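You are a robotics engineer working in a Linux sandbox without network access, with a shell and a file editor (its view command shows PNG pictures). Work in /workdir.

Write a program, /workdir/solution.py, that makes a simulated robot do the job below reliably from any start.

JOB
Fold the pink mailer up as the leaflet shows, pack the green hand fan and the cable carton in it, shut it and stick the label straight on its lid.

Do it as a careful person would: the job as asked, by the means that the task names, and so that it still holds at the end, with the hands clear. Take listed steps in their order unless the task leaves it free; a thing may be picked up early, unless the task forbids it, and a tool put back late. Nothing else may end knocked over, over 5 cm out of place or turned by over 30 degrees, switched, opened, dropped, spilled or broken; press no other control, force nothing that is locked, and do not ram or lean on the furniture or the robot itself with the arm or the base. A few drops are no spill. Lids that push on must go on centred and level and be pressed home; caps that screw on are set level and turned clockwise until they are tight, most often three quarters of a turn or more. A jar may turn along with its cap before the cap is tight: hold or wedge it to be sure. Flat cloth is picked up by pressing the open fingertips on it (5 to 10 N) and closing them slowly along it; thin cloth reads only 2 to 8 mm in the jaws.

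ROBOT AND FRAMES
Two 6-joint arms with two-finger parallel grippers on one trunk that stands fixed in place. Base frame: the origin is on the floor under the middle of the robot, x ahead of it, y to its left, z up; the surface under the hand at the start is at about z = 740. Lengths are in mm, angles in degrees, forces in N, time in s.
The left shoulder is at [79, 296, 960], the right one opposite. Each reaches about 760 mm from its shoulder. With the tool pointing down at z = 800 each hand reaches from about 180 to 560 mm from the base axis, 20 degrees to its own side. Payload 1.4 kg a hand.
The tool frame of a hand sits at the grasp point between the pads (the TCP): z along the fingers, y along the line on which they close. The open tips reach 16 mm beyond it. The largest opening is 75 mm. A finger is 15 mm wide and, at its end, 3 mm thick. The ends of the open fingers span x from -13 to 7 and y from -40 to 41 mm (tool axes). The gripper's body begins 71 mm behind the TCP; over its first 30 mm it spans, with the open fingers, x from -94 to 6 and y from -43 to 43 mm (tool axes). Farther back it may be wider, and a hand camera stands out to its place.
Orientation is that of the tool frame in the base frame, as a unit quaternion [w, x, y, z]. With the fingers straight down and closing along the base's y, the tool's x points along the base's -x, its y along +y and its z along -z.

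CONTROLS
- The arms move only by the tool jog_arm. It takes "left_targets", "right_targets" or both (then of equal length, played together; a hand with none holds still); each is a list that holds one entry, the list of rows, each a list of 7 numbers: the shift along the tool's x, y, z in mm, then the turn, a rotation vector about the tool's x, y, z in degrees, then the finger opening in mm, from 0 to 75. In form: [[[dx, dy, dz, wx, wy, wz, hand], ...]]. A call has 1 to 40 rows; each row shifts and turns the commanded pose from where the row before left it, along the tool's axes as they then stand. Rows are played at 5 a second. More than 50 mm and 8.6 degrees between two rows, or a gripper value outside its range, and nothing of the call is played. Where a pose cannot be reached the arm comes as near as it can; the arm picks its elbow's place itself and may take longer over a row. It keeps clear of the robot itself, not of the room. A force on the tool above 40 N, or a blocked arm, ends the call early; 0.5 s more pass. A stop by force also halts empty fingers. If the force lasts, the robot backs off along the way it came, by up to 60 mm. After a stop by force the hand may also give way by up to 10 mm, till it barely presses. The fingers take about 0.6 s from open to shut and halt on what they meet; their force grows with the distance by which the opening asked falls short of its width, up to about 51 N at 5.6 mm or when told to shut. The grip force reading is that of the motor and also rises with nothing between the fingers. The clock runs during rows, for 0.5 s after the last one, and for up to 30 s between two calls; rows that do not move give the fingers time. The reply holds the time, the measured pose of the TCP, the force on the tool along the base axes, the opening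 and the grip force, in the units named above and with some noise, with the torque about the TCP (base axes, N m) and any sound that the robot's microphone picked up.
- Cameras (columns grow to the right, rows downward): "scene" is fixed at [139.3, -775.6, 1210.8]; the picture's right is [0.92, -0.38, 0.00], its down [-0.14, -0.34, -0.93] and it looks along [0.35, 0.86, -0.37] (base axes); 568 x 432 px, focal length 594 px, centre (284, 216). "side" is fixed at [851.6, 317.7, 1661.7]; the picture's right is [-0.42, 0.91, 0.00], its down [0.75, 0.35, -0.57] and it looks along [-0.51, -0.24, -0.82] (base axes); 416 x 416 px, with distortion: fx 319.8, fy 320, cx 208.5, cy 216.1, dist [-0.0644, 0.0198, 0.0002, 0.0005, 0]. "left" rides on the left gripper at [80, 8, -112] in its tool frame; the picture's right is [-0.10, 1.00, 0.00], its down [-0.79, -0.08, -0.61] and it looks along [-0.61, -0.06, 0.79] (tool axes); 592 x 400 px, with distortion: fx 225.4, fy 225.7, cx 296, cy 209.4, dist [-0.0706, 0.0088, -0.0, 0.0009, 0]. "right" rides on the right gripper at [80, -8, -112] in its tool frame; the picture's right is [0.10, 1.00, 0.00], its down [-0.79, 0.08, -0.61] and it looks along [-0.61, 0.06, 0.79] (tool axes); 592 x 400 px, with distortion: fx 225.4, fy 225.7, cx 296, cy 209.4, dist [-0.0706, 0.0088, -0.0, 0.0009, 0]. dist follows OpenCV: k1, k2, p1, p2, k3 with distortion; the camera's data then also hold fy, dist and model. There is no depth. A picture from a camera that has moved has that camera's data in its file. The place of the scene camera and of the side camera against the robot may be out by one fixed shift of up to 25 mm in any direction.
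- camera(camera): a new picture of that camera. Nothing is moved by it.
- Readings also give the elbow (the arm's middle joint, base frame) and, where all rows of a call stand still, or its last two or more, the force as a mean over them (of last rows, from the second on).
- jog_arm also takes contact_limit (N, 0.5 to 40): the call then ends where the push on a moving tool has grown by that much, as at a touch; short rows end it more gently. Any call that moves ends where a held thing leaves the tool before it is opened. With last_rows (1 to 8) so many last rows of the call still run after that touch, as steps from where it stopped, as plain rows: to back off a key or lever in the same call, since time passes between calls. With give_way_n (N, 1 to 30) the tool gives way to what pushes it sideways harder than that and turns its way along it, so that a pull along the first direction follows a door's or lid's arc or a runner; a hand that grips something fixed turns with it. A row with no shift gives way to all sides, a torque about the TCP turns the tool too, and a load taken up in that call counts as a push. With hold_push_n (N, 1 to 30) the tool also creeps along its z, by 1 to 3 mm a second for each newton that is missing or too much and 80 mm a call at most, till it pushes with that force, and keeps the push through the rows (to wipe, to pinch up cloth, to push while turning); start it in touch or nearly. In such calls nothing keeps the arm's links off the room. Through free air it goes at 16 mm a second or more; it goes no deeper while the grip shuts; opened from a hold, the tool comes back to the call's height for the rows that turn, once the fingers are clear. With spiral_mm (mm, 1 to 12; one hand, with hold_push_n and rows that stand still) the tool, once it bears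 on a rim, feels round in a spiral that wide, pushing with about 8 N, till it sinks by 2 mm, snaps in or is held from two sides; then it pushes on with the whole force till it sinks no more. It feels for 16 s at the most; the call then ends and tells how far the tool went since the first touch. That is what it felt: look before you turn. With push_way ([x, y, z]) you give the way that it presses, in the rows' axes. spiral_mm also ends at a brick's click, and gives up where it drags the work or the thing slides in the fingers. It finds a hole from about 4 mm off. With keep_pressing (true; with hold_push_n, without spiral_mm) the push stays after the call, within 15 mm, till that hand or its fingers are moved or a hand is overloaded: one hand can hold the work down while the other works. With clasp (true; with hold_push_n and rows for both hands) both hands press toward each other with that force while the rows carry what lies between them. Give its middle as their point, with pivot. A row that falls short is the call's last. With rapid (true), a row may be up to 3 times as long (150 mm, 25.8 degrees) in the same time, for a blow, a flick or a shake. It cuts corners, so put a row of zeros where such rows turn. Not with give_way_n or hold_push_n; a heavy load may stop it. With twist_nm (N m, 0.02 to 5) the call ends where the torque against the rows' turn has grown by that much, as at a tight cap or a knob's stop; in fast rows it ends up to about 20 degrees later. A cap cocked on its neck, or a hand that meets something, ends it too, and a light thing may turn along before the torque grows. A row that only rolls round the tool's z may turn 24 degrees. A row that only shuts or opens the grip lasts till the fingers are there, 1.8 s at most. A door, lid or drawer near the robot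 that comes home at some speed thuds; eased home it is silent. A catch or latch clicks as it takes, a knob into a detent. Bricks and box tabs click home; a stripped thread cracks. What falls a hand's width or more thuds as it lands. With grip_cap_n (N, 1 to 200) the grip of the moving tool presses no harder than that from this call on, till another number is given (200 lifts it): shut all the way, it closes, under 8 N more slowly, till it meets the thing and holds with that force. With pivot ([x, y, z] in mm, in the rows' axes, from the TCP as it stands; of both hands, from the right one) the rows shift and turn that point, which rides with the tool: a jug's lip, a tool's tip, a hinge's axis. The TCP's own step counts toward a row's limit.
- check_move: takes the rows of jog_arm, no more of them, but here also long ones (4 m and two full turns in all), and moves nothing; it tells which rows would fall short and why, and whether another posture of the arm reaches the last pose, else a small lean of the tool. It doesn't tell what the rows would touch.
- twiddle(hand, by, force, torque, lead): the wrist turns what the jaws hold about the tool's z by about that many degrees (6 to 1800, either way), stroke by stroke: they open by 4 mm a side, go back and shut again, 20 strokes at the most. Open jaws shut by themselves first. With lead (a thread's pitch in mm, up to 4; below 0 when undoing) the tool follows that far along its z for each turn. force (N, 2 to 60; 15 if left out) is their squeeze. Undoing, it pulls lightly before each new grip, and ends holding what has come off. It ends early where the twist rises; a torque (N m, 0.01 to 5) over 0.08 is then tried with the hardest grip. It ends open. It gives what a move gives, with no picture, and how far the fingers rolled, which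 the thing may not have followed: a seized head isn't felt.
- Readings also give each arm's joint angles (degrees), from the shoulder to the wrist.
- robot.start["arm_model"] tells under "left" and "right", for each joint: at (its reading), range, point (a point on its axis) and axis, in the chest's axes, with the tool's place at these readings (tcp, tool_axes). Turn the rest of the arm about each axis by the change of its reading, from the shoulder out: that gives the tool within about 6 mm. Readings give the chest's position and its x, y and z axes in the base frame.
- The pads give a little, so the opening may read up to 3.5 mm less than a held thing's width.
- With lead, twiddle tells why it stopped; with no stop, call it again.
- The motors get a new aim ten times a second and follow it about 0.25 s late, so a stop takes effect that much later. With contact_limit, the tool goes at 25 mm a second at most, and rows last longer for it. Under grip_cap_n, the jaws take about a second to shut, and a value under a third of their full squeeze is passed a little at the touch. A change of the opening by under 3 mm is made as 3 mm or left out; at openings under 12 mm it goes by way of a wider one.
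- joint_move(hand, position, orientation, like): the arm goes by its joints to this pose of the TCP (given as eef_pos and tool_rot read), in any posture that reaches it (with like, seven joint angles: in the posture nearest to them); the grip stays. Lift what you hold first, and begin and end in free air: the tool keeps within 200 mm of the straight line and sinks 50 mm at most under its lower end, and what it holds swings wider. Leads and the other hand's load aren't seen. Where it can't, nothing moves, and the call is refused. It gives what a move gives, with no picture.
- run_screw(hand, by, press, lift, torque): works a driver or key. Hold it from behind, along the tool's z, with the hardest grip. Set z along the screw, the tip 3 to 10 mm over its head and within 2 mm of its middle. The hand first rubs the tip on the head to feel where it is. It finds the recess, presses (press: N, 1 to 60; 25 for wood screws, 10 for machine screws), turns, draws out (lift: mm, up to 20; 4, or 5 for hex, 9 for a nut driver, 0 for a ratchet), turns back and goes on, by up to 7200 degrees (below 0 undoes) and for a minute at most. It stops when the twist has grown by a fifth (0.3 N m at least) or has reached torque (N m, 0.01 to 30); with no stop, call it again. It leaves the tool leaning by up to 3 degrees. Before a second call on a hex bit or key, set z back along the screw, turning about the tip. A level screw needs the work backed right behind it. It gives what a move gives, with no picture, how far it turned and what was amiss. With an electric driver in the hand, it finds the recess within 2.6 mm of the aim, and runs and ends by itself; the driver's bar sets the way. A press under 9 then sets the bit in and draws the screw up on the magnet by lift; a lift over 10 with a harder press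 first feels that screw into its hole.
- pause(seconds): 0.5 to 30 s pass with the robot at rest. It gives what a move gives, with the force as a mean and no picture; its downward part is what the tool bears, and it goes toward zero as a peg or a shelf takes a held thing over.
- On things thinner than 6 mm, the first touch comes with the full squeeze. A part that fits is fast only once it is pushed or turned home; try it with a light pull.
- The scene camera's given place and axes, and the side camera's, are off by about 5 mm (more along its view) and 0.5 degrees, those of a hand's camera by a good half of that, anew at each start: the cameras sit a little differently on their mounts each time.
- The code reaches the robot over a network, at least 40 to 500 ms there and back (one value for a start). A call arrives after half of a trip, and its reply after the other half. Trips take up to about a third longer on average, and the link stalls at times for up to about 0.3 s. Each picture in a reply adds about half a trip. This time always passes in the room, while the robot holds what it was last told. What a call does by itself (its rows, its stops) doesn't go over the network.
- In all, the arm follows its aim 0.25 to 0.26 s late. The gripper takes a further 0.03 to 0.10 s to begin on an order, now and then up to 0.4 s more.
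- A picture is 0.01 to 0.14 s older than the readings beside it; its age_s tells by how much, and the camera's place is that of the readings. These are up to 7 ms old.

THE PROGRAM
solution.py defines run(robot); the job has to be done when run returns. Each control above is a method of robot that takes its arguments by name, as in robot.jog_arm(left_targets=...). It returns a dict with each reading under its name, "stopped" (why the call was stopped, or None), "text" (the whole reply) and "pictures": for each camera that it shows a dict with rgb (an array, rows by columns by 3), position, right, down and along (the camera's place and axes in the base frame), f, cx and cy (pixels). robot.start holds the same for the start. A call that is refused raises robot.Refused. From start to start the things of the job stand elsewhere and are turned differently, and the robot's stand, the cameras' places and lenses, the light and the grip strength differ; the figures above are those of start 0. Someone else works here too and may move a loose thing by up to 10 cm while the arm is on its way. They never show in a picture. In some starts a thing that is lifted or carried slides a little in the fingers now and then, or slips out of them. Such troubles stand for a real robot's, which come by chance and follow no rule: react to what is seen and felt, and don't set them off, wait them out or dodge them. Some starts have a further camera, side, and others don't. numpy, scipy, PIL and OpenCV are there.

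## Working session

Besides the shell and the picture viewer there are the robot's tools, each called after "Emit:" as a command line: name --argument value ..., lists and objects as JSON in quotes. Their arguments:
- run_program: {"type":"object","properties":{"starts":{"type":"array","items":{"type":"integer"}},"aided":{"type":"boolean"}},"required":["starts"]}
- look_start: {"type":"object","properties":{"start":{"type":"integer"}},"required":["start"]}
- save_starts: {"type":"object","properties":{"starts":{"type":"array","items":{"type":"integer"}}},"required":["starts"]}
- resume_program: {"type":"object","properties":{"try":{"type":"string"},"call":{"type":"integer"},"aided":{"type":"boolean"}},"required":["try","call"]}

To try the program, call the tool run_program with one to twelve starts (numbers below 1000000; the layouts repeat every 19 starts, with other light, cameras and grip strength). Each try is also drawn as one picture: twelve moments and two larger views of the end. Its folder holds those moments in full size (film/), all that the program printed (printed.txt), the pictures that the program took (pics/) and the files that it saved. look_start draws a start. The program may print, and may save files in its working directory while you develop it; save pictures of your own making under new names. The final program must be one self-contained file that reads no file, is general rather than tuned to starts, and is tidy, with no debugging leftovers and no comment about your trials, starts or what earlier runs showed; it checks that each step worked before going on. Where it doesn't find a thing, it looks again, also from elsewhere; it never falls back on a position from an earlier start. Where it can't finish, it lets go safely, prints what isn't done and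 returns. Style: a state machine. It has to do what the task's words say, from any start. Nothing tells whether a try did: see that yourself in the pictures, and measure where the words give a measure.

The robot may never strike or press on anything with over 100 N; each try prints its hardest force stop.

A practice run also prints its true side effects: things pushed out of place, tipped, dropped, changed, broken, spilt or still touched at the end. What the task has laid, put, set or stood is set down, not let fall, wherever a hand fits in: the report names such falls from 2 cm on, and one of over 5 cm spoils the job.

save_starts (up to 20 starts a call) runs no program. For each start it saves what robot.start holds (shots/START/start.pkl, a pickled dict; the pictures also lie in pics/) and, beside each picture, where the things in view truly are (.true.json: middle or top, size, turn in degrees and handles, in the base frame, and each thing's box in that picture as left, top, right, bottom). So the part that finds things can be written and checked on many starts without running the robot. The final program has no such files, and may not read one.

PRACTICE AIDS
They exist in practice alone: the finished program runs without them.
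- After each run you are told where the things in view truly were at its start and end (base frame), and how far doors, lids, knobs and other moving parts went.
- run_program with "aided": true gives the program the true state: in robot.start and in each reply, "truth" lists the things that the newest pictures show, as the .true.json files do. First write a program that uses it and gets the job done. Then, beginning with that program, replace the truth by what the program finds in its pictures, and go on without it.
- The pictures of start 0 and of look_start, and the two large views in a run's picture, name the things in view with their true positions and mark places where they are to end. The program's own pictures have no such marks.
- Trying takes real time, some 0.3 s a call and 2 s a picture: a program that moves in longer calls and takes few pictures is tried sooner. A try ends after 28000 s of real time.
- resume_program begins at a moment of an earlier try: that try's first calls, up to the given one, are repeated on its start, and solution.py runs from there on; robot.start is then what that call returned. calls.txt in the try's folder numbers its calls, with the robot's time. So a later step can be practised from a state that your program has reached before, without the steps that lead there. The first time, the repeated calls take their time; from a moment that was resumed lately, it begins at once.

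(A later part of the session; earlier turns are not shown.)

```bash
cd /workdir && cat p/a_geo.py p/b_mailer.py
```

```text
"""Fold a roll-end mailer, pack a fan and a carton in it, shut it and label it.

Lengths are in mm, angles in degrees, forces in N. Poses are 4 x 4 matrices. The mailer's frame
lies under the middle of its base, with X toward the lid, Y to the left and Z up.
"""
from typing import NamedTuple

import cv2
import numpy as np
from scipy.ndimage import map_coordinates
from scipy.sparse.csgraph import dijkstra
from scipy.spatial.transform import Rotation

HANDS = ('left', 'right')
SIDE = {'left': 1, 'right': -1}
OTHER = {'left': 'right', 'right': 'left'}
TABLE = 740.
EYE = np.eye(4)


class Trouble(Exception):
    """A step did not go as it should."""


# ---------------------------------------------------------------- geometry

def sind(a):
    return np.sin(np.radians(a))


def cosd(a):
    return np.cos(np.radians(a))


def norm(v):
    return np.linalg.norm(v, axis=-1)


def unit(v):
    v = np.asarray(v, float)
    return v / (norm(v)[..., None] + 1e-12)


def wrap(a, period=360):
    return (a + period / 2) % period - period / 2


def rot(axis, deg):
    """Turn about 'x', 'y' or 'z'; an array of angles gives a stack of matrices."""
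    k = 'xyz'.index(axis)
    i, j = (k + 1) % 3, (k + 2) % 3
    R = np.zeros(np.shape(deg) + (3, 3))
    R[..., k, k] = 1
    R[..., i, i] = R[..., j, j] = cosd(deg)
    R[..., j, i] = sind(deg)
    R[..., i, j] = -R[..., j, i]
    return R


def from_rotvec(v):
    return cv2.Rodrigues(np.radians(np.asarray(v, float)))[0]


def to_rotvec(R):
    return np.degrees(Rotation.from_matrix(R).as_rotvec())


def pose(R=np.eye(3), p=(0, 0, 0)):
    T = np.eye(4)
    T[:3, :3], T[:3, 3] = R, p
    return T


def shift(x=0., y=0., z=0.):
    return pose(p=(x, y, z))


def on_table(x, y, yaw, z=0.):
    return pose(rot('z', yaw), (x, y, TABLE + z))


def yaw_of(T):
    return np.degrees(np.arctan2(T[1, 0], T[0, 0]))


def inv(T):
    return pose(T[:3, :3].T, -T[:3, :3].T @ T[:3, 3])


def apply(T, points):
    return np.asarray(points, float) @ T[:3, :3].T + T[:3, 3]


def blend(A, B, t):
    R = A[:3, :3] @ from_rotvec(t * to_rotvec(A[:3, :3].T @ B[:3, :3]))
    return pose(R, A[:3, 3] + t * (B[:3, 3] - A[:3, 3]))


def inside(outline, points):
    """Which 2D points lie in the polygon."""
    a, b = outline[None], np.roll(outline, -1, 0)[None]
    x, y = points[:, :1], points[:, 1:2]
    slope = (b[..., 0] - a[..., 0]) / (b[..., 1] - a[..., 1] + 1e-9)
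    crossed = ((a[..., 1] > y) != (b[..., 1] > y)) & (x < a[..., 0] + (y - a[..., 1]) * slope)
    return crossed.sum(1) % 2 == 1


# ---------------------------------------------------------------- the arms' kinematics

JOINT_RANGE = np.array([[-148, 173], [-88, 118], [22, 175], [-88, 88], [2, 178], [-118, 118]], float)
JOINT_STIFFNESS = np.array([80, 80, 80, 10, 10, 10.])  # N m per radian
LINKS = np.array([[0, 0, 0], [20.1, 0, 0], [0, 0, 264], [-60, 0, 244.9], [0, 0, 74.4], [0, 0, 0]])
WRIST_TO_TCP = np.array([44.1, 0, 165.8])
TIP = np.array([0, 0, 16.])
DOWN = np.diag([-1., 1, -1])


def shoulder(hand):
    return np.array([60, 300 * SIDE[hand], 960.])


def chain(hand, q):
    """Origin, axis and orientation of each of the six joints; q may be a stack of postures."""
    s = -SIDE[hand]
    R, p, joints = np.eye(3), shoulder(hand), []
    for j, (axis, sign, zero) in enumerate(zip('zyyyxz', (s, 1, 1, 1, s, s), (0, 0, 0, 0, 90, 0))):
        p = p + R @ LINKS[j]
        R = R @ rot(axis, sign * (q[..., j] - zero))
        joints.append((p, sign * R[..., 'xyz'.index(axis)], R))
    return joints


def fk(hand, q):
    p, _, R = chain(hand, q)[-1]
    return pose(R, p + R @ WRIST_TO_TCP)


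def ik(hand, T):
    """Joint angles for a tool pose; one that is too far away gives an elbow angle out of range."""
    s = -SIDE[hand]
    wrist = T[:3, 3] - T[:3, :3] @ WRIST_TO_TCP - shoulder(hand)
    azimuth = np.degrees(np.arctan2(wrist[1], wrist[0]))
    M = rot('z', -azimuth) @ T[:3, :3]
    pitch = np.arctan2(M[0, 2], M[2, 2]) % (2 * np.pi)
    yaw = np.degrees(np.arcsin(np.clip(-M[1, 2], -1, 1)))
    roll = np.degrees(np.arctan2(M[1, 0], M[1, 1]))
    r = np.hypot(*wrist[:2]) - LINKS[1, 0] - LINKS[4, 2] * np.sin(pitch)
    z = wrist[2] - LINKS[4, 2] * np.cos(pitch)
    upper, fore = norm(LINKS[2]), norm(LINKS[3])
    c = (r * r + z * z - upper ** 2 - fore ** 2) / (2 * upper * fore)
    bend = np.arccos(np.clip(c, -1, 1))
    q1 = np.degrees(np.arctan2(r, z) - np.arctan2(fore * np.sin(bend), upper + fore * np.cos(bend)))
    q2 = np.degrees(bend + np.arctan2(-LINKS[3, 0], LINKS[3, 2])) - 500 * max(c - 1, 0)
    return np.array([s * azimuth, q1, q2, np.degrees(pitch) - q1 - q2, 90 + s * yaw, s * roll])


def joint_margin(q):
    return np.minimum(q - JOINT_RANGE[:, 0], JOINT_RANGE[:, 1] - q).min(-1)


def read_pose(reply, hand):
    R = Rotation.from_quat(np.roll(reply[hand + '_tool_rot'], -1)).as_matrix()
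    return pose(R, reply[hand + '_eef_pos'])


def gravity_torque(hand, q):
    """Torque of the arm's own weight about each joint, in N m."""
    joints = chain(hand, q)
    masses = np.array([0, 1.2, 1., .45, .35, .9])
    offsets = [[0, 0, 0], [0, 0, 130], [-50, 0, 120], [0, 0, 55], [0, 0, 5], [5, 0, 70]]
    centres = np.array([p + R @ o for (p, _, R), o in zip(joints, offsets)])
    torque = np.zeros(6)
    for j in range(1, 5):
        origin, axis, _ = joints[j]
        arm = masses[j:] @ (centres[j:] - origin)
        torque[j] = 9.81e-3 * (arm[0] * axis[1] - arm[1] * axis[0])
    return torque


def lean(tail, deg, camera):
    """Tool that leans by deg with its tail toward one azimuth; upright, its camera is toward the other."""
    return rot('z', tail) @ rot('y', deg) @ rot('z', camera - 180 - tail) @ DOWN


class Way(NamedTuple):
    """A tool pose and finger opening, perhaps with a force to exert at a point."""
    pose: np.ndarray
    grip: float = 0.
    point: np.ndarray = np.zeros(3)
    force: np.ndarray = np.zeros(3)

    def moved(self, T):
        return Way(T @ self.pose, self.grip, apply(T, self.point), T[:3, :3] @ self.force)

    def backed(self, mm):
        return Way(self.pose @ shift(z=-mm), self.grip)

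    def gripping(self, grip):
        return self._replace(grip=grip)

    def mirrored(self):
        M = np.diag([1., -1, 1, 1])
        return Way(M @ self.pose @ M, self.grip, self.point * [1, -1, 1], self.force * [1, -1, 1])


def way(point, R, grip=0., at=TIP, force=(0, 0, 0)):
    """The way that puts the tool's own point `at` on the given point."""
    point = np.array(point, float)
    return Way(pose(R, point - R @ np.array(at, float)), grip, point, np.array(force, float))


def pad(grip, finger):
    """End of the pad of the finger on the tool's +y (1) or -y (-1) side."""
    return np.array([0, finger * grip / 2, TIP[2]])


# ---------------------------------------------------------------- the mailer

CARD = 3.


class Panel(NamedTuple):
    """A flat part of the blank; a positive angle folds it up about its hinge."""
    parent: str
    hinge: np.ndarray
    axis: np.ndarray
    outline: np.ndarray
    folds: tuple


def make_panels():
    panels = {}

    def add(name, parent, hinge, axis, outline, folds):
        panels[name] = Panel(parent, np.array([*hinge, CARD / 2]), np.array([*axis, 0.]),
                             np.array(outline, float), folds)

    def both(half):
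        return half + [(x, -y) for x, y in half[::-1]]

    add('base', '', (0, 0), (0, 1), both([(-61.5, 113.3), (61.5, 113.3)]), (0, 1, 2, 3))
    add('front', 'base', (-61.5, 0), (0, 1),
        both([(-126, 4), (-130, 9), (-136.5, 10.7), (-136.5, 110), (-61.5, 110)]), (3, 4, 5))
    add('back', 'base', (61.5, 0), (0, -1), both([(61.5, 110), (136.5, 110)]), (0, 1, 2, 3))
    add('lid', 'back', (136.5, 0), (0, -1), both([(136.5, 102), (256.5, 102)]), (0, 1, 2, 3))
    add('tuck', 'lid', (256.5, 0), (0, -1),
        both([(256.5, 97.6), (305, 97.6), (314, 95.8), (320, 91.5), (324, 85.5), (325.8, 77)]), (11,))
    ear = [(64.3, 110), (64.3, 164), (67, 167), (118.5, 167), (132, 143), (134.5, 110)]
    wing = [(139, 102), (139.5, 112), (143, 122), (154.6, 139.3), (174.3, 156.7), (191, 168),
            (228.5, 168), (250, 102)]
    outer = [(-63.2, 113.3), (-63.2, 188.3), (63.2, 188.3), (63.2, 113.3)]
    top = [(-59.3, 188.3), (-59.3, 195.3), (59.3, 195.3), (59.3, 188.3)]
    inner = [(-59.2, 195.3), (-56.4, 267), (-44, 267), (-42, 270), (-22, 270), (-20, 267),
             (20, 267), (22, 270), (42, 270), (44, 267), (56.4, 267), (59.2, 195.3)]
    for hand, s in SIDE.items():
        for name, parent, outline, folds in (
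                ('front ear', 'front', [(-x, y) for x, y in ear], (5,)),
                ('back ear', 'back', ear, (5,)),
                ('wing', 'lid', wing, (7,)),
                ('outer', 'base', outer, (1, 3)),
                ('top', f'{hand} outer', top, (1, 3)),
                ('inner', f'{hand} top', inner, (11,))):
            add(f'{hand} {name}', parent, (0, s * outline[0][1]), (s, 0),
                [(x, s * y) for x, y in outline], folds)
    return panels


PANELS = make_panels()
HINGES = list(PANELS)[1:]
FLAT = dict.fromkeys(HINGES, 0.)


def panel_poses(base, angles):
    """Pose of every panel's flat coordinates."""
    poses = {'base': base}
    for name in HINGES:
        panel = PANELS[name]
        R = from_rotvec(panel.axis * angles[name])
        poses[name] = poses[panel.parent] @ pose(R, panel.hinge - R @ panel.hinge)
    return poses


def lineage(name):
    """The hinges between a panel and the base."""
    return [] if name == 'base' else [name] + lineage(PANELS[name].parent)
```

```bash
cd /workdir && cat p/e_arms.py p/f_ways.py
```

```text
# ---------------------------------------------------------------- motion

class Arms:
    """Moves the hands through true poses, by way of the tracker's model of the arms' errors."""

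    def __init__(self, robot, tracker):
        self.robot, self.tracker = robot, tracker
        self.reply = robot.start
        self.aim = {h: read_pose(self.reply, h) for h in HANDS}
        self.grip = {h: float(np.clip(self.reply[h + '_width'], 0, 75)) for h in HANDS}
        self.load = dict.fromkeys(HANDS, NO_LOAD)

    def reading(self, hand):
        return read_pose(self.reply, hand)

    def where(self, hand):
        return self.tracker.true_pose(hand, self.reading(hand))

    def width(self, hand):
        return self.reply[hand + '_width']

    def balls(self, hand):
        return arm_balls(hand, ik(hand, self.where(hand)), self.grip[hand], self.load[hand])

    def aim_for(self, hand, w):
        """The command that gives the way's pose, led beyond it so that the soft joints exert its force."""
        T = self.tracker.command(hand, w.pose)
        if not w.force.any():
            return T
        q = ik(hand, T)
        point = apply(T @ inv(w.pose), w.point)
        torque = np.array([axis @ np.cross(point - origin, w.force) for origin, axis, _ in chain(hand, q)])
        return fk(hand, q + np.degrees(torque / 1000 / JOINT_STIFFNESS))

    def follow(self, ways, step=15., turn=5., **options):
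        """Straight moves through the ways of one hand or both, by at most so much a row."""
        aims = {h: [(self.aim[h], 0)] + [(self.aim_for(h, w), w.grip) for w in ways[h]] for h in ways}
        rows = {h: [] for h in ways}
        for legs in zip(*[zip(a, a[1:]) for a in aims.values()]):
            moves = [inv(A) @ B for (A, _), (B, _) in legs]
            n = int(max(max(norm(D[:3, 3]) / step, norm(to_rotvec(D[:3, :3])) / turn) for D in moves)) + 1
            for hand, ((A, _), (B, grip)) in zip(ways, legs):
                rows[hand] += [(blend(A, B, (i + 1) / n), grip) for i in range(n)]
        self.play(rows, **options)

    def travel(self, hand, w, blocks, step=40.):
        """Go to a way on a path that keeps clear of the blocks and of the other arm."""
        other = self.balls(OTHER[hand])
        widest = max(w.grip, self.grip[hand])

        def gaps(Q):
            return clearances(*arm_balls(hand, Q, widest, self.load[hand]), blocks, other)

        start, goal = ik(hand, self.tracker.true_pose(hand, self.aim[hand])), ik(hand, w.pose)
        if joint_margin(goal) < 0:
            raise Trouble(f'the {hand} arm cannot reach that far')
        path = [ik(hand, self.tracker.command(hand, fk(hand, q))) for q in find_path(hand, start, goal, gaps)]
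        rows = []
        for a, b in zip(path, path[1:]):
            fine = [fk(hand, q) for q in np.linspace(a, b, 11)]
            moves = [inv(A) @ B for A, B in zip(fine, fine[1:])]
            n = int(10 * max(max(norm(D[:3, 3]) / step, norm(to_rotvec(D[:3, :3])) * 5 / step) for D in moves)) + 1
            rows += [(fk(hand, q), w.grip) for q in [*np.linspace(a, b, n + 1)[1:], b]]
        self.play({hand: rows})

    def play(self, rows, **options):
        """Send (aim, opening) rows; raises Trouble if the robot ends them early."""
        for hand in rows:
            if min(joint_margin(ik(hand, T)) for T, _ in rows[hand]) < -2:
                raise Trouble(f'the {hand} arm cannot make that move')
        for i in range(0, max(map(len, rows.values())), 40):
            targets = {}
            for hand in rows:
                steps = []
                for T, grip in rows[hand][i:i + 40]:
                    D = inv(self.aim[hand]) @ T
                    steps.append([*map(float, D[:3, 3]), *map(float, to_rotvec(D[:3, :3])), float(grip)])
                    self.aim[hand], self.grip[hand] = T, grip
                targets[hand + '_targets'] = [steps]
            self.reply = self.robot.jog_arm(**targets, **options)
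            if self.reply['stopped']:
                for hand in rows:
                    self.aim[hand] = self.reading(hand)
                raise Trouble(f"the move was stopped: {self.reply['stopped']}")


# ---------------------------------------------------------------- ways of the left hand in the mailer's frame

FINGER_CORNERS = np.array([(x, y, z) for z in np.arange(16, -20, -3.)
                           for x in (7, np.interp(z, [-20, 16], [-38, -8]))
                           for y in (0, np.interp(z, [-20, 16], [7.3, 3]))])


def along(x, table):
    """Interpolate the other columns of a table by its first."""
    table = np.array(table, float)
    return [np.interp(x, table[:, 0], column) for column in table.T[1:]]


def against(panel, angles, spot, R, grip=0., finger=-1, force=0.):
    """A finger that touches the outer face of a panel, its tip near a spot of the flat outline."""
    T = panel_poses(EYE, angles)[panel]
    point, inward = apply(T, [*spot, 0]), T[:3, 2]
    fingers = [finger] if grip else [1, -1]
    corners = np.vstack([(FINGER_CORNERS + [0, grip / 2, 0]) * [1, s, 1] for s in fingers])
    flat = apply(inv(T) @ way(point, R, grip, pad(grip, finger)).pose, corners)
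    touching = inside(PANELS[panel].outline, flat[:, :2]) | (corners[:, 2] == TIP[2])
    return way(point - inward * flat[touching, 2].max(), R, grip, pad(grip, finger), inward * force)


def pinching(panel, angles, spot, tail, grip=0.):
    """Fingers about a panel, with the tool's tail toward an azimuth in the panel's plane."""
    z, y = -np.array([cosd(tail), sind(tail), 0]), np.array([0, 0, -1.])
    return Way(panel_poses(EYE, angles)[panel] @ pose(np.c_[np.cross(y, z), y, z], (*spot, CARD / 2)), grip)


class Edge(NamedTuple):
    """A cut edge by which a pad can lift a flat panel about a hinge."""
    hinge: str
    spot: tuple
    tool: np.ndarray
    finger: int
    weight: float

    def way(self, angle, push=0., away=0., grip=50.):
        """The pad's end at the edge, pushing toward the hinge and bearing the fold's resistance."""
        panel = PANELS[self.hinge]
        outward = np.cross([0, 0, 1], panel.axis)
        R = from_rotvec(panel.axis * angle)
        point = panel.hinge + R @ ([*self.spot, -1] + away * outward - panel.hinge)
        lift = np.interp(angle, [0, 1, 6], [-1.5, 0, self.weight])
        return way(point, self.tool, grip, pad(grip, self.finger), R @ ([0, 0, lift] - push * outward))


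WING_EDGE = Edge('left wing', (203, 168), rot('y', -8) @ lean(90, 12, 180), 1, 1.7)
FRONT_EDGE = Edge('front', (-136.5, 70), lean(180, 11, 90), -1, 3.)
FLAP_EDGE = Edge('left outer', (0, 267), lean(90, 12, 180), 1, 1.)
HOLD_LID = way((195, 85, CARD), lean(165, 15, 180), force=(0, 0, -16))
HOLD_BASE = way((-20, 95, CARD), lean(115, 30, 170), force=(0, 0, -18))
HOLD_FLAP = way((0, 172, CARD), lean(105, 26, 180), force=(0, 0, -25))


def wing_pinch(angle, grip=0.):
    return pinching('left wing', {**FLAT, 'back': angle, 'left wing': 45}, (203, 144), 94, grip)


def under_lid(angle, out=0.):
    """Shut fingers under the lid's left corner, with the back wall at this angle."""
    R = lean(*along(angle, [(15, 102, 62, 180), (70, 92, 58, 180), (100, 88, 48, 180), (150, 88, 25, 110)]))
    X, Y = along(angle, [(60, 247, 86), (130, 200, 60)])
    return against('lid', {**FLAT, 'back': angle}, (X, Y), R).moved(shift(y=out))


def on_front_wall(angle):
    R = lean(180, np.interp(angle, [30, 90], [24, 18]), 90)
    return against('front', {**FLAT, 'front': angle}, (np.interp(angle, [30, 100], [-118, -124]), 50), R)


def on_ear(wall, wall_angle, angle):
    if wall == 'back':
        R = lean(*along(angle, [(0, 118, 60, 180), (50, 120, 58, 180), (100, 159, 40, 136), (155, 177, 44, 110)]))
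    else:
        R = lean(90, np.interp(angle, [0, 150], [16, 2]), 85)
    ear = f'left {wall} ear'
    return against(ear, {**FLAT, wall: wall_angle, ear: angle}, (106 if wall == 'back' else -106, 153), R)


def flap_angles(angle):
    """The side flap stands up to 90 degrees and then rolls over, by up to 180 more."""
    roll = max(angle - 90, 0)
    top = min(roll, 45 + roll / 4)
    return {'left outer': min(angle, 90), 'left top': top, 'left inner': roll - top}


def on_flap(angle):
    """The inner finger drives the side flap; the outer one comes to bear on the outer wall."""
    angles = {**FLAT, **flap_angles(angle)}
    R = rot('y', np.interp(angle, [30, 120], [-10, -24])) @ lean(90, np.interp(angle, [30, 90, 180, 215], [28, 15, 15, 0]), 180)
    spot = (-10, 250)
    grip = 75.
    if angle > 185:
        tip = against('left inner', angles, spot, R, grip).point
        grip = np.clip((116 - tip[1]) / R[1, 1], 0, 75)
    return against('left inner', angles, spot, R, grip)
```

```bash
cd /workdir && cat p/j_job.py p/x_dev.py
```

```text
# ---------------------------------------------------------------- the job

class Job:
    def __init__(self, robot):
        self.robot = robot
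        self.tracker = Tracker(robot.start)
        self.arms = Arms(robot, self.tracker)
        self.holding = dict.fromkeys(HANDS)

    @property
    def box(self):
        return self.tracker.box()

    def angle(self, hinge):
        return self.tracker.angles()[hinge]

    def obstacles(self):
        return FURNITURE + mailer_blocks(self.box, self.tracker.angles())

    def placed(self, hand, w):
        """A way of the left hand in the mailer's frame, as it is for this hand in the room."""
        return (w if hand == 'left' else w.mirrored()).moved(self.box)

    def goto(self, hand, w):
        self.arms.travel(hand, self.placed(hand, w), self.obstacles())

    def do(self, hand, ways, step=12.):
        self.arms.follow({hand: [self.placed(hand, w) for w in ways]}, step)

    def hold(self, hand, w):
        """Press the mailer down with shut fingers."""
        if self.holding[hand] is w:
            return
        self.let_go(hand)
        self.goto(hand, Way(shift(z=25) @ w.pose))
        self.do(hand, [Way(shift(z=-1) @ w.pose), w], 10)
        self.holding[hand] = w
        self.show(hand, 'hold', '')  # dev

    def let_go(self, hand):
        if self.holding[hand] is not None:
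            here = Way(self.arms.where(hand))
            self.arms.follow({hand: [here, here.moved(shift(z=30))]})
            self.holding[hand] = None

    def calibrate(self):
        tracker, start = self.tracker, self.robot.start
        for hand in HANDS:
            pic, reading = start['pictures'][hand], read_pose(start, hand)
            found = find_blank(pic, tracker.camera(hand, reading))
            if hand == 'left':
                for i, spread in enumerate((30, 30, 5)):
                    tracker.loosen(tracker.BOX.start + i, spread, found[i])
            tracker.update(hand, reading, 75, pic, (16, 12, 8, 5, 3, 3), found)
        self.bias = tracker.x[42:45] - np.array(self.robot.tbox)[[0, 1, 3]]; self.bias[2] = 0  # dev
        for w in (way((0, 150, 110), lean(90, 40, 180), 75), way((40, 170, 90), lean(0, 5, 100), 75),
                  way((-30, 110, 90), lean(90, 10, 140), 75)):
            for hand in HANDS:
                self.goto(hand, w)
                self.look(hand)

    def drag(self, goal, spot=215.):
        """Slide the mailer to a pose under two fingertips."""
        touch = way((0, spot, CARD), lean(120, 15, 110))
        for hand in HANDS:
            self.let_go(hand)
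            self.goto(hand, touch.moved(shift(z=28)))
            self.look(hand)
        start = self.box
        fingers = {h: self.placed(h, touch) for h in HANDS}
        ways = {h: [w.moved(shift(z=-1))] for h, w in fingers.items()}
        for t in np.linspace(0, 1, 6):
            for hand, w in fingers.items():
                there = w.moved(blend(start, goal, t) @ inv(start))
                heading = unit(apply(goal @ inv(start), w.point) - w.point)
                ways[hand].append(there._replace(force=(3.5 if t else 0) * heading + [0, 0, -4]))
        self.arms.follow(ways, 9)
        lag = {h: (ways[h][-1].point - apply(self.arms.where(h), TIP)) * [1, 1, 0] for h in HANDS}
        print('lag', lag)  # dev
        self.arms.follow({h: [ways[h][-1].moved(shift(*lag[h]))] for h in HANDS}, 6)
        self.arms.follow({h: [Way(self.arms.where(h)), Way(shift(z=30) @ self.arms.where(h))] for h in HANDS})
        for hand in HANDS:
            self.look(hand)
        self.show('left', 'drag', '')  # dev

    def lift_edge(self, hand, edge, top):
        """Press a pad against a cut edge and carry the panel up by it."""
        self.goto(hand, Way(shift(z=28) @ edge.way(0, away=8).pose, 50))
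        self.look(hand)
        ways = [Way(shift(z=12) @ edge.way(0, away=6).pose, 50), edge.way(0, away=5), edge.way(0, push=9)]
        self.do(hand, ways, 8)
        self.show(hand, 'edge', '')  # dev
        self.do(hand, [edge.way(a, np.interp(a, [15, 45, 70], [9, 4, 2])) for a in np.linspace(2, top, 12)], 8)
        self.show(hand, 'lifted')  # dev
        back = [edge.way(.6 * top, 1), Way(edge.way(.4 * top, away=18).pose, 50)]
        self.do(hand, back + [back[-1].moved(shift(z=25))])
        self.look(hand)
        self.show(hand, 'off')  # dev

    def raise_back_wall(self):
        pinch = wing_pinch(0)
        low = lambda Y, z: way((204, Y, z), pinch.pose[:3, :3], 40, pad(40, 1))
        self.goto('left', low(186, 25))
        self.look('left')
        self.do('left', [low(180, 2), low(132, 2), low(121, 12)], 10)
        self.show('left', 'under')  # dev
        self.do('left', [Way(pinch.pose @ shift(y=1.5 - grip / 2), grip) for grip in (30, 20, 10)] + [pinch] * 3)
        self.show('left', 'pinch')  # dev
        self.do('left', [wing_pinch(a) for a in (15, 30, 45, 60, 70)])
        self.show('left', 'raised')  # dev
        self.do('left', [wing_pinch(50), wing_pinch(32)] + [wing_pinch(32, 40)] * 3 + [wing_pinch(32, 40).backed(55)])
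        self.look('left')
        self.show('left', 'off')  # dev

    def crease_back_wall(self):
        rest = self.angle('back')
        self.goto('left', under_lid(rest - 12, 105))
        self.do('left', [under_lid(rest - 12)] + [under_lid(a) for a in np.arange(40, 161, 15)], 15)
        self.show('left', 'over')  # dev
        self.do('left', [under_lid(a) for a in (140, 125, 110, 95, 80, 62)] + [under_lid(62, 105)], 15)
        self.look('left')
        self.show('left', 'off')  # dev

    def crease_front_wall(self):
        rest = self.angle('front')
        start = on_front_wall(rest)
        self.goto('left', start.moved(shift(-14, 0, 8)))
        self.do('left', [on_front_wall(a) for a in np.linspace(rest, 150, 10)])
        self.show('left', 'over')  # dev
        self.do('left', [on_front_wall(a) for a in (135, 120, 100, 80, 55)] + [on_front_wall(55).moved(shift(0, 0, 45))])
        self.look('left')
        self.show('left', 'off')  # dev

    def fold_ear(self, hand, wall):
        wall_angle, rest = self.angle(wall), self.angle(f'{hand} {wall} ear')
        start = on_ear(wall, wall_angle, rest - 18)
        self.goto(hand, start.backed(70))
        self.look(hand)
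        self.do(hand, [on_ear(wall, wall_angle, a) for a in np.linspace(rest - 18, 165, 13)])
        self.show(hand, 'ear')  # dev
        back = [on_ear(wall, wall_angle, a) for a in (145, 125, 105, 85, 62)]
        self.do(hand, back + [back[-1].backed(70)])
        self.look(hand)
        self.show(hand, 'off')  # dev

    def roll_side(self, hand):
        rest = self.angle(f'{hand} outer') + self.angle(f'{hand} top') / 2 + self.angle(f'{hand} inner') / 2
        self.goto(hand, on_flap(rest).moved(shift(0, 25, 5)))
        self.look(hand)
        for stop in (90, 180, 215, 250, 270):
            self.do(hand, [on_flap(a) for a in np.linspace(rest, stop, int((stop - rest) / 9) + 2)], 10)
            self.robot.camera(camera=hand); self.show(hand, f'flap {stop}')  # dev
            rest = stop


# ================================================================ development only
import pickle, glob, copy, os, traceback
np.set_printoptions(suppress=True, precision=1, linewidth=200)
SHORT = {h: (h[0].upper() + {'front ear': 'fe', 'back ear': 'be'}.get(h.split(' ', 1)[1], h.split()[-1][:3]) if ' ' in h else h) for h in HINGES}
LONG = {v: k for k, v in SHORT.items()}


def truth_of(reply):
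    out = {}
    for t in reply.get('truth', []):
        n = t['name'].replace('pink mailer ', '')
        for a, b in ((' wall top', ' top'), (' lid wing', ' wing'), (' wall', ''), (' flap', ''), ('pink mailer', 'box'), ('green hand ', ''), ('cable ', '')):
            n = n.replace(a, b)
        out[n] = t
    return out


class Spy:
    def __init__(s, robot):
        s.robot, s.start, s.Refused, s.n, s.log, s.ang, s.seen, s.tbox, s.things, s.job, s.snaps = robot, robot.start, getattr(robot, 'Refused', Exception), 0, [], dict(FLAT), set(), None, {}, None, {}
        s.note(robot.start)
        if RESUME: s.start = dict(s.start, pictures=pickle.load(open('/workdir/shots/2/start.pkl', 'rb'))['pictures'])

    def note(s, r):
        tr = truth_of(r); s.seen = set(tr); s.things.update(tr)
        s.ang = {k: tr[k]['now'] if k in tr and 'now' in tr[k] else s.ang[k] for k in HINGES}
        if 'box' in tr: s.tbox = [*tr['box']['centre'], wrap(tr['box']['yaw'] + 90), tr['box']['tilt']]

    def __getattr__(s, name):
        def call(**kw):
            r = getattr(s.robot, name)(**kw); s.n += 1; s.note(r); j = s.job
            ex = [x for x in r['text'].split('\n') if x and not x.startswith(('left_', 'right_', 'time', 'chest', 'stops so', 'left joints', 'right joints'))]
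            if ex and name != 'camera': print('  NOTE', s.n, ex)
            s.log.append(dict(n=s.n, call=name, kw=kw if name == 'camera' else None, r=r, ang=s.ang, seen=s.seen, tbox=s.tbox, x=j.tracker.x.copy(), P=j.tracker.P.astype(np.float64), arms=j.arms.reply if name == 'camera' else None))
            if name == 'camera': s.log[-1]['arms'] = {k: v for k, v in j.arms.reply.items() if k != 'pictures'}
            return r
        return call


class Dev(Job):
    def snapshot(s, tag=''):
        spy = s.robot; skip = ('robot', 'tracker', 'arms')
        plain = lambda o: {k: ({a: b for a, b in v.items() if a != 'pictures'} if k == 'reply' else v) for k, v in o.__dict__.items() if k not in skip}
        spy.snaps[spy.n] = freeze(copy.deepcopy(dict(job=plain(s), tracker=plain(s.tracker), arms=plain(s.arms), spy={k: getattr(spy, k) for k in ('n', 'ang', 'tbox', 'things')})))
        if tag: print(f'== {tag} @{spy.n} t={s.arms.reply["time_s"]:.0f}', s.folds())

    def restore(s, run, n):
        d = thaw(pickle.load(open(glob.glob(f'/workdir/runs/{run}_*')[0] + '/snaps.pkl', 'rb'))[n])
        s.__dict__.update(d['job']); s.tracker.__dict__.update(d['tracker']); s.arms.__dict__.update(d['arms']); s.robot.__dict__.update(d['spy'])

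    def folds(s, names=None):
        spy = s.robot; names = [LONG[k] for k in names.split() if k != 'box'] if names is not None else [k for k in HINGES if abs(spy.ang[k]) > 2.5]
        return ' '.join(f"{SHORT[k]}={spy.ang[k]:.0f}{'' if k in spy.seen else '?'}" for k in names) + f" box{[round(v) for v in spy.tbox] if spy.tbox else ''}"

    def show(s, hand, tag='', names=None):
        a = s.arms; B = inv(s.box); p = apply(B @ a.where(hand), TIP); e = p - apply(B @ s.tracker.true_pose(hand, a.aim[hand]), TIP); r = lambda v: np.round(v).astype(int)
        print(f"#{s.robot.n} {tag} {hand[0]}{r(p)} e{r(e)} F{r(a.reply[hand + '_ft_force'])} w{a.width(hand):.0f}", s.folds(names)); s.snapshot()

    def look(s, hand, **kw):
        "truth-assisted"
        spy, t = s.robot, s.tracker; pic = spy.camera(camera=hand)['pictures'][hand]
        for k in HINGES: t.loosen(t.index(k), .4 if k in spy.seen else 5, spy.ang[k])
        tb = np.array(spy.tbox)[[0, 1, 3]] + s.bias; moved = np.abs(tb - t.x[42:45]) > [2.5, 2.5, 1.2]
        for k in range(3): t.loosen(42 + k, [1., 1., .4][k], tb[k] if moved.any() else None) if moved.any() else None
        t.P[42:45, 42:45] += np.diag([.5, .5, .2]) ** 2
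        t.update(hand, s.arms.reading(hand), s.arms.width(hand), pic)
        for k in HINGES: t.x[t.index(k)] = spy.ang[k]


TUPLES = {c.__name__: c for c in (Way, Block)}
def freeze(o):
    if type(o).__name__ in TUPLES: return {'__t': type(o).__name__, 'v': freeze(list(o))}
    if isinstance(o, dict): return {k: freeze(v) for k, v in o.items()}
    return [freeze(v) for v in o] if isinstance(o, list) else o
def thaw(o):
    if isinstance(o, dict): return TUPLES[o['__t']](*thaw(o['v'])) if '__t' in o else {k: thaw(v) for k, v in o.items()}
    return [thaw(v) for v in o] if isinstance(o, list) else o


def run(robot):
    spy = Spy(robot); j = spy.job = Dev(spy)
    if RESUME: j.restore(*RESUME)
    try: experiment(j)
    except Trouble as e: print('TROUBLE', spy.n, e, [f.name for f in traceback.extract_tb(e.__traceback__)][1:])
    finally:
        if not DRY: j.snapshot('end'); pickle.dump(spy.log, open('log.pkl', 'wb')); pickle.dump(spy.snaps, open('snaps.pkl', 'wb'))
DRY = False
```

```bash
cd /workdir && cat p/c_track.py p/d_plan.py
```

```text
# ---------------------------------------------------------------- pictures

def camera_pose(pic):
    U, _, V = np.linalg.svd(np.array([pic['right'], pic['down'], pic['along']]).T)
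    return pose(U @ V, pic['position'])


def project(pic, points):
    """Pixels of points given in the camera's frame."""
    z = np.maximum(points[..., 2], 1e-3)
    x, y = np.clip(points[..., 0] / z, -2.2, 2.2), np.clip(points[..., 1] / z, -2.2, 2.2)
    if 'dist' in pic:
        k1, k2, p1, p2, k3 = pic['dist']
        r2 = x * x + y * y
        f = 1 + k1 * r2 + k2 * r2 ** 2 + k3 * r2 ** 3
        x, y = x * f + 2 * p1 * x * y + p2 * (r2 + 2 * x * x), y * f + p1 * (r2 + 2 * y * y) + 2 * p2 * x * y
    return np.stack([pic['f'] * x + pic['cx'], pic.get('fy', pic['f']) * y + pic['cy']], -1)


def pinkness(rgb):
    return rgb[..., 0].astype(np.float32) - rgb[..., 1]


def edge_search(image, pixels, normals, radius):
    """Strongest fall of the image along each normal: its place, its size, the values before and after."""
    steps = np.arange(-radius - 3, radius + 3.1, .25)
    line = pixels[:, None] + steps[None, :, None] * normals[:, None]
    values = map_coordinates(image, [line[..., 1], line[..., 0]], order=1, cval=np.nan)
    fall = np.nan_to_num(values[:, :-8] - values[:, 8:])
    best = fall[:, 8:-8].argmax(1) + 8
    rows = np.arange(len(best))
    near = best[:, None] + np.arange(-5, 6)
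    weight = np.maximum(fall[rows[:, None], near] - .4 * fall[rows, best][:, None], 0) + 1e-9
    offset = (steps[4:-4][near] * weight).sum(1) / weight.sum(1)
    return pixels + offset[:, None] * normals, fall[rows, best], values[rows, best - 4], values[rows, best + 12]


def image_normals(pic, points, tangents):
    pixels = project(pic, points)
    return pixels, unit((project(pic, points + tangents) - pixels)[:, ::-1] * [1, -1])


def outline_samples():
    """Points along every panel's outline: place, outward normal, panel number, whether on a fold."""
    samples = []
    for number, (name, panel) in enumerate(PANELS.items()):
        edges = np.roll(panel.outline, -1, 0) - panel.outline
        sense = np.sign((panel.outline[:, 0] * edges[:, 1] - panel.outline[:, 1] * edges[:, 0]).sum())
        for k, (corner, edge) in enumerate(zip(panel.outline, edges)):
            length = norm(edge)
            if length > 6 and not (name.endswith('inner') and k in (3, 7)):
                normal = [*unit([edge[1], -edge[0]]) * sense, 0]
                samples += [([*corner + t * edge, CARD / 2], normal, number, k in panel.folds)
                            for t in np.linspace(3 / length, 1 - 3 / length, max(1, int(length / 4.5)))]
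    return [np.array(column) for column in zip(*samples)]


EDGE_POINTS, EDGE_NORMALS, EDGE_PANELS, EDGE_IS_FOLD = outline_samples()
FINGER_OUTLINE = np.array([[-45.1, 0, -41.2], [-10.3, 0, 10.1], [6.8, 0, 13.2], [6.8, 2.25, 13.2],
                           [7.2, 6.65, -13.7], [7.8, 23.1, -55]])


def finger_samples(width):
    """Points and tangents on the fingers' outline as the hand camera sees it."""
    points, tangents = [], []
    for s in (1, -1):
        for k, parts in ((0, np.linspace(.35, .9, 6 * (width > 20))), (2, [.5, .5]),
                         (3, np.linspace(.12, .85, 7)), (4, np.linspace(.08, .85, 12))):
            edge = FINGER_OUTLINE[k + 1] - FINGER_OUTLINE[k]
            points += [(FINGER_OUTLINE[k] + t * edge + [0, width / 2, 0]) * [1, s, 1] for t in parts]
            tangents += [unit(edge) * [s, 1, s]] * len(parts)
    return np.array(points), np.array(tangents)


def twist(A, B):
    D = B @ inv(A)
    return np.r_[cv2.Rodrigues(D[:3, :3])[0].ravel(), D[:3, 3]]


def blank_template(yaw, step):
    image = np.zeros((int(720 / step),) * 2, np.uint8)
    for panel in PANELS.values():
        corners = (panel.outline @ rot('z', yaw)[:2, :2].T)[:, ::-1] + 360
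        cv2.fillPoly(image, [np.int32(corners / step * 16)], 1, shift=4)
    return image.astype(np.float32)


def find_blank(pic, camera, step=4.):
    """x, y and yaw of the flat blank."""
    pink = pinkness(pic['rgb'])
    X, Y = np.meshgrid(np.arange(-200, 1000, step), np.arange(-700, 700, step), indexing='ij')
    points = apply(inv(camera), np.stack([X, Y, np.full_like(X, TABLE + CARD)], -1))
    pixels = project(pic, points).astype(np.float32)
    votes = cv2.remap((pink > 18).astype(np.float32) - (pink < -12), pixels[..., 0], pixels[..., 1], cv2.INTER_LINEAR)
    votes *= (np.exp(-norm(points) / 250) * (points[..., 2] > 30)).astype(np.float32)
    found = []
    for yaw in np.arange(-45, 46, 3.):
        match = cv2.matchTemplate(votes, blank_template(yaw, step), cv2.TM_CCORR)
        i = np.unravel_index(match.argmax(), match.shape)
        found.append((match[i], X[i] + 360, Y[i] + 360, yaw))
    return np.array(max(found)[1:])


class Tracker:
    """A Kalman filter over the errors of both arms and hand cameras, the mailer's pose and its folds."""
    ARM = {'left': slice(0, 21), 'right': slice(21, 42)}
    BOX = slice(42, 48)
    FOLDS = slice(48, 48 + len(HINGES))

    def __init__(self, start):
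        self.x = np.zeros(self.FOLDS.stop)
        spread = np.full(len(self.x), 1e-3)
        for part in self.ARM.values():
            self.x[part][17:] = .04, .1, .6, 1.05
            spread[part] = (1.5, 1.5, 1.5, 3, 3, 2.5,  # joint offsets
                            .25, .25, .25, 2, 2, 4,  # camera mount
                            8, 8, 4, .7, .7,  # shift and tilt of the arm's foot
                            .04, .06, .25, .3)  # sag per N m
        self.P = np.diag(spread ** 2)
        self.mounts = {h: inv(read_pose(start, h)) @ camera_pose(start['pictures'][h]) for h in HANDS}

    def index(self, hinge):
        return self.FOLDS.start + HINGES.index(hinge)

    def loosen(self, i, spread, value=None):
        self.P[i, :] = self.P[:, i] = 0
        self.P[i, i] = spread ** 2
        if value is not None:
            self.x[i] = value

    def box(self, x=None):
        b = (self.x if x is None else x)[self.BOX]
        return on_table(*b[:4]) @ pose(from_rotvec([b[4], b[5], 0]))

    def angles(self, x=None):
        return dict(zip(HINGES, (self.x if x is None else x)[self.FOLDS]))

    @staticmethod
    def foot(hand, errors):
        R = from_rotvec([*errors[15:17], 0])
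        return pose(R, shoulder(hand) - R @ shoulder(hand) + errors[12:15])

    def true_pose(self, hand, reading, x=None):
        errors = (self.x if x is None else x)[self.ARM[hand]]
        q = ik(hand, reading)
        return self.foot(hand, errors) @ fk(hand, q + errors[:6] + np.r_[0, errors[17:], 0] * gravity_torque(hand, q))

    def command(self, hand, T):
        """The reading at which the tool is truly at T."""
        errors = self.x[self.ARM[hand]]
        q = ik(hand, inv(self.foot(hand, errors)) @ T) - errors[:6]
        sag = np.r_[0, errors[17:], 0]
        return fk(hand, q - sag * gravity_torque(hand, q - sag * gravity_torque(hand, q)))

    def mount(self, hand, x=None):
        errors = (self.x if x is None else x)[self.ARM[hand]]
        return self.mounts[hand] @ pose(from_rotvec(errors[6:9]), errors[9:12])

    def camera(self, hand, reading):
        return self.true_pose(hand, reading) @ self.mount(hand)

    def update(self, hand, reading, width, pic, radii=(10, 7, 5, 3, 3), guess=None):
        n = len(self.x)
        pink, dark = pinkness(pic['rgb']), -pic['rgb'].astype(np.float32).mean(2)
        information = np.zeros((n + 6, n + 6))
        information[:n, :n] = np.linalg.inv(self.P)
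        information[n:, n:] = np.diag(np.array([.12, .12, .12, .7, .7, .5]) ** -2)
        prior = np.r_[self.x, np.zeros(6)]
        z = prior.copy()
        if guess is not None:
            z[self.BOX][:3] = guess

        def camera(z):
            T = self.true_pose(hand, reading, z)
            return pose(from_rotvec(z[n:n + 3]) @ T[:3, :3], T[:3, 3] + z[n + 3:]) @ self.mount(hand, z)

        def twists(f, indices):
            J, T = np.zeros((6, n + 6)), f(z)
            for i in indices:
                J[:, i] = twist(T, f(z + .01 * (np.arange(n + 6) == i))) / .01
            return J

        def wrenches(C, points, normals):
            pixels = project(pic, apply(inv(C), points))
            g = np.stack([((project(pic, apply(inv(C), points + .1 * e)) - pixels) * normals).sum(1) / .1
                          for e in np.eye(3)], 1)
            return np.c_[np.cross(points, g), g]

        own = np.arange(n)[self.ARM[hand]]
        by_camera = twists(camera, np.r_[own, n:n + 6])
        by_mount = twists(lambda z: self.mount(hand, z), own[6:12])
        for radius in radii:
            C, poses = camera(z), panel_poses(self.box(z), self.angles(z))
            T = np.array(list(poses.values()))[EDGE_PANELS]
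            points = np.einsum('nij,nj->ni', T[:, :3, :3], EDGE_POINTS) + T[:, :3, 3]
            outward, up = np.einsum('nij,nj->ni', T[:, :3, :3], EDGE_NORMALS), T[:, :3, 2]
            points += up * np.sign(((C[:3, 3] - points) * up).sum(1))[:, None] * CARD / 2
            seen = apply(inv(C), points)
            pixels, normals = image_normals(pic, seen, np.cross(outward, up) @ C[:3, :3])
            normals *= np.sign(((project(pic, apply(inv(C), points + outward)) - pixels) * normals).sum(1))[:, None]
            found, fall, before, after = edge_search(pink, pixels, normals, radius)
            good = (fall > 25) & (after < -8) & (before > 18) & (seen[:, 2] > 20) & ~EDGE_IS_FOLD
            W = wrenches(C, points[good], normals[good])
            error = ((pixels - found) * normals).sum(1)[good]
            J = W @ (twists(self.box, np.arange(n)[self.BOX]) - by_camera)
            for hinge in HINGES:
                axis = poses[hinge][:3, :3] @ PANELS[hinge].axis
                turn = np.radians(np.r_[axis, np.cross(apply(poses[hinge], PANELS[hinge].hinge), axis)])
                J[:, self.index(hinge)] = W @ turn * np.array([hinge in lineage(p) for p in PANELS])[EDGE_PANELS[good]]
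            sigma = np.full(len(error), max(.8, radius / 4))
            used = good.sum()

            points, tangents = finger_samples(width)
            M = self.mount(hand, z)
            pixels, normals = image_normals(pic, apply(inv(M), points), tangents @ M[:3, :3])
            found, fall, _, _ = edge_search(dark, pixels, normals, min(radius, 8))
            beyond = found + 2.5 * normals
            good = (fall > 30) & (map_coordinates(pink, beyond.T[::-1], order=1) > 18)
            error = np.r_[error, ((pixels - found) * normals).sum(1)[good]]
            J = np.r_[J, -wrenches(M, points[good], normals[good]) @ by_mount]
            sigma = np.r_[sigma, np.full(good.sum(), max(.6, radius / 4))]

            step = np.zeros(n + 6)
            for _ in range(4):
                weight = 1 / (sigma ** 2 + (error + J @ step) ** 2)
                hessian = J.T @ (J * weight[:, None]) + information
                step = -np.linalg.solve(hessian, J.T @ (error * weight) + information @ (z - prior))
            z = z + step
        self.x, self.P = z[:n], np.linalg.inv(hessian)[:n, :n]
        return used, np.median(np.abs(error + J @ step)) if len(error) else 9.


# ---------------------------------------------------------------- clearance and free paths

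class Block(NamedTuple):
    """A box-shaped obstacle: the pose of its middle and half its size."""
    pose: np.ndarray
    half: np.ndarray


def block(T, low, high):
    low, high = np.array(low, float), np.array(high, float)
    return Block(T @ shift(*(low + high) / 2), (high - low) / 2)


FURNITURE = [block(EYE, (-500, -1500, 0), (1500, 1500, TABLE)),
             block(EYE, (-200, -450, 870), (150, 450, 920))]

# Balls (x, y, z, radius) that fill one finger, the tool, and the links by their joint's number.
FINGER_BALLS = np.array([(3, 1, 12, 4), (-5, 1, 11, 4), (2, 1, 3, 5), (-11, 1, 3, 5), (1, 1, -8, 6),
                         (-20, 1, -8, 6), (0, 3, -20, 8), (-15, 3, -20, 8), (-31, 3, -21, 8),
                         (-2, 6, -35, 10), (-25, 6, -35, 10), (-47, 6, -36, 10), (-6, 11, -52, 14),
                         (-31, 11, -52, 14), (-56, 11, -53, 14), (-81, 11, -58, 14)], float)
TOOL_BALLS = np.array([(x, y, -70, 15) for x in (-82, -57, -31, -6) for y in (-33, -11, 11, 33)]
                      + [(-44, 0, z, 31) for z in (-105, -130, -155, -180)]
                      + [(x, 0, -121, 8) for x in (0, 15, 30, 45, 60)]
                      + [(87, y, -121, 18) for y in (-9, 9)], float)
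LINK_BALLS = {2: np.array([(-60, 0, z, 38) for z in (40, 85, 130, 175, 215)], float),
              3: np.array([(-50, 0, 74, 34), (-80, 0, 74, 34), (0, -14, 0, 36), (0, 14, 0, 36),
                           (-42, 0, 42, 27)], float)}
NO_LOAD = np.zeros((0, 4))


def arm_balls(hand, Q, grip, load=NO_LOAD):
    """Centres (posture, ball, 3) and radii of the balls that fill an arm and what it holds."""
    joints = chain(hand, np.atleast_2d(Q))
    finger = FINGER_BALLS + [0, grip / 2, 0, 0]
    tool = np.vstack([finger, finger * [1, -1, 1, 1], TOOL_BALLS, load]) + [*WRIST_TO_TCP, 0]
    parts = {5: tool, **LINK_BALLS}
    centres = [joints[j][0][:, None] + balls[:, :3] @ joints[j][2].transpose(0, 2, 1)
               for j, balls in parts.items()]
    return np.concatenate(centres, 1), np.concatenate([balls[:, 3] for balls in parts.values()])


def mailer_blocks(base, angles):
    blocks = []
    for name, T in panel_poses(base, angles).items():
        outline = PANELS[name].outline
        parts = [outline[[0, 2, -1]], outline[3:7]] if name.endswith('wing') else [outline]
        blocks += [block(T, (*part.min(0), 0), (*part.max(0), CARD)) for part in parts]
    return blocks


def clearances(centres, radii, blocks, other=None):
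    """Distance (posture, obstacle) from the balls to each block and, last, to the other arm's balls."""
    gaps = []
    for b in blocks:
        d = np.abs((centres - b.pose[:3, 3]) @ b.pose[:3, :3]) - b.half
        gaps.append((norm(np.maximum(d, 0)) + np.minimum(d.max(-1), 0) - radii).min(-1))
    if other is not None:
        theirs = other[0][0]
        square = (centres ** 2).sum(-1)[..., None] + (theirs ** 2).sum(-1) - 2 * centres @ theirs.T
        gaps.append((np.sqrt(np.abs(square)) - radii[:, None] - other[1]).min((1, 2)))
    return np.stack(gaps, -1)


def find_path(hand, start, goal, gaps, margin=18.):
    """Postures that lead from start to goal; gaps(postures) gives their clearances."""
    def marks(Q):
        p, _, R = chain(hand, np.atleast_2d(Q))[-1]
        return np.hstack([p + R @ (WRIST_TO_TCP + v) for v in (TIP, (87, 0, -121), (-44, 0, -190))]) / 3 ** .5

    ends = np.array([start, goal])
    end_marks, end_gaps = marks(ends), gaps(ends)

    def free(Q):
        away = norm(marks(Q)[:, None] - end_marks)
        needed = np.minimum(margin, (end_gaps - 2 + .2 * away[..., None]).min(1))
        return (gaps(Q) > needed).all(1)

    def passable(a, b):
        steps = int(max(norm(marks(a) - marks(b))[0] / 9, np.abs(a - b).max() / 3)) + 2
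        return free(np.linspace(a, b, steps)).all()

    if passable(start, goal):
        return [start, goal]
    random = np.random.default_rng(0)
    nodes = []
    for end in ends:
        T = fk(hand, end)
        nodes += [ik(hand, shift(z=up) @ T @ shift(z=-back)) for up in (0, 40, 90, 160) for back in (0, 40, 90)][1:]
    for spread in (30, 60, 100):
        for _ in range(110):
            T = fk(hand, start + np.clip(random.uniform(-.3, 1.3), 0, 1) * (goal - start))
            step = random.normal((-.2, .4 * SIDE[hand], .8), .8) * spread
            nodes.append(ik(hand, shift(*step) @ T @ pose(from_rotvec(random.normal(0, spread / 8, 3)))))
    nodes = np.array(nodes)
    nodes = nodes[joint_margin(nodes) > 3]
    nodes = np.vstack([ends, nodes[free(nodes)]])
    M = marks(nodes)
    cost = 30 + norm(M[:, None] - M)
    cost += cost ** 2 / 600
    known = set()
    for _ in range(1500):
        before = dijkstra(cost, indices=1, return_predecessors=True)[1]
        if before[0] < 0:
            break
        route = [0]
        while route[-1] != 1:
            route.append(before[route[-1]])
        for i, j in zip(route, route[1:]):
            if (i, j) not in known and not passable(nodes[i], nodes[j]):
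                cost[i, j] = cost[j, i] = np.inf
                break
            known.add((i, j))
        else:
            path = [0]
            while path[-1] != 1:
                later = route[route.index(path[-1]) + 1:]
                path.append(next(j for j in later[::-1] if j == later[0] or passable(nodes[path[-1]], nodes[j])))
            return list(nodes[path])
    raise Trouble(f'no free way for the {hand} arm')
```

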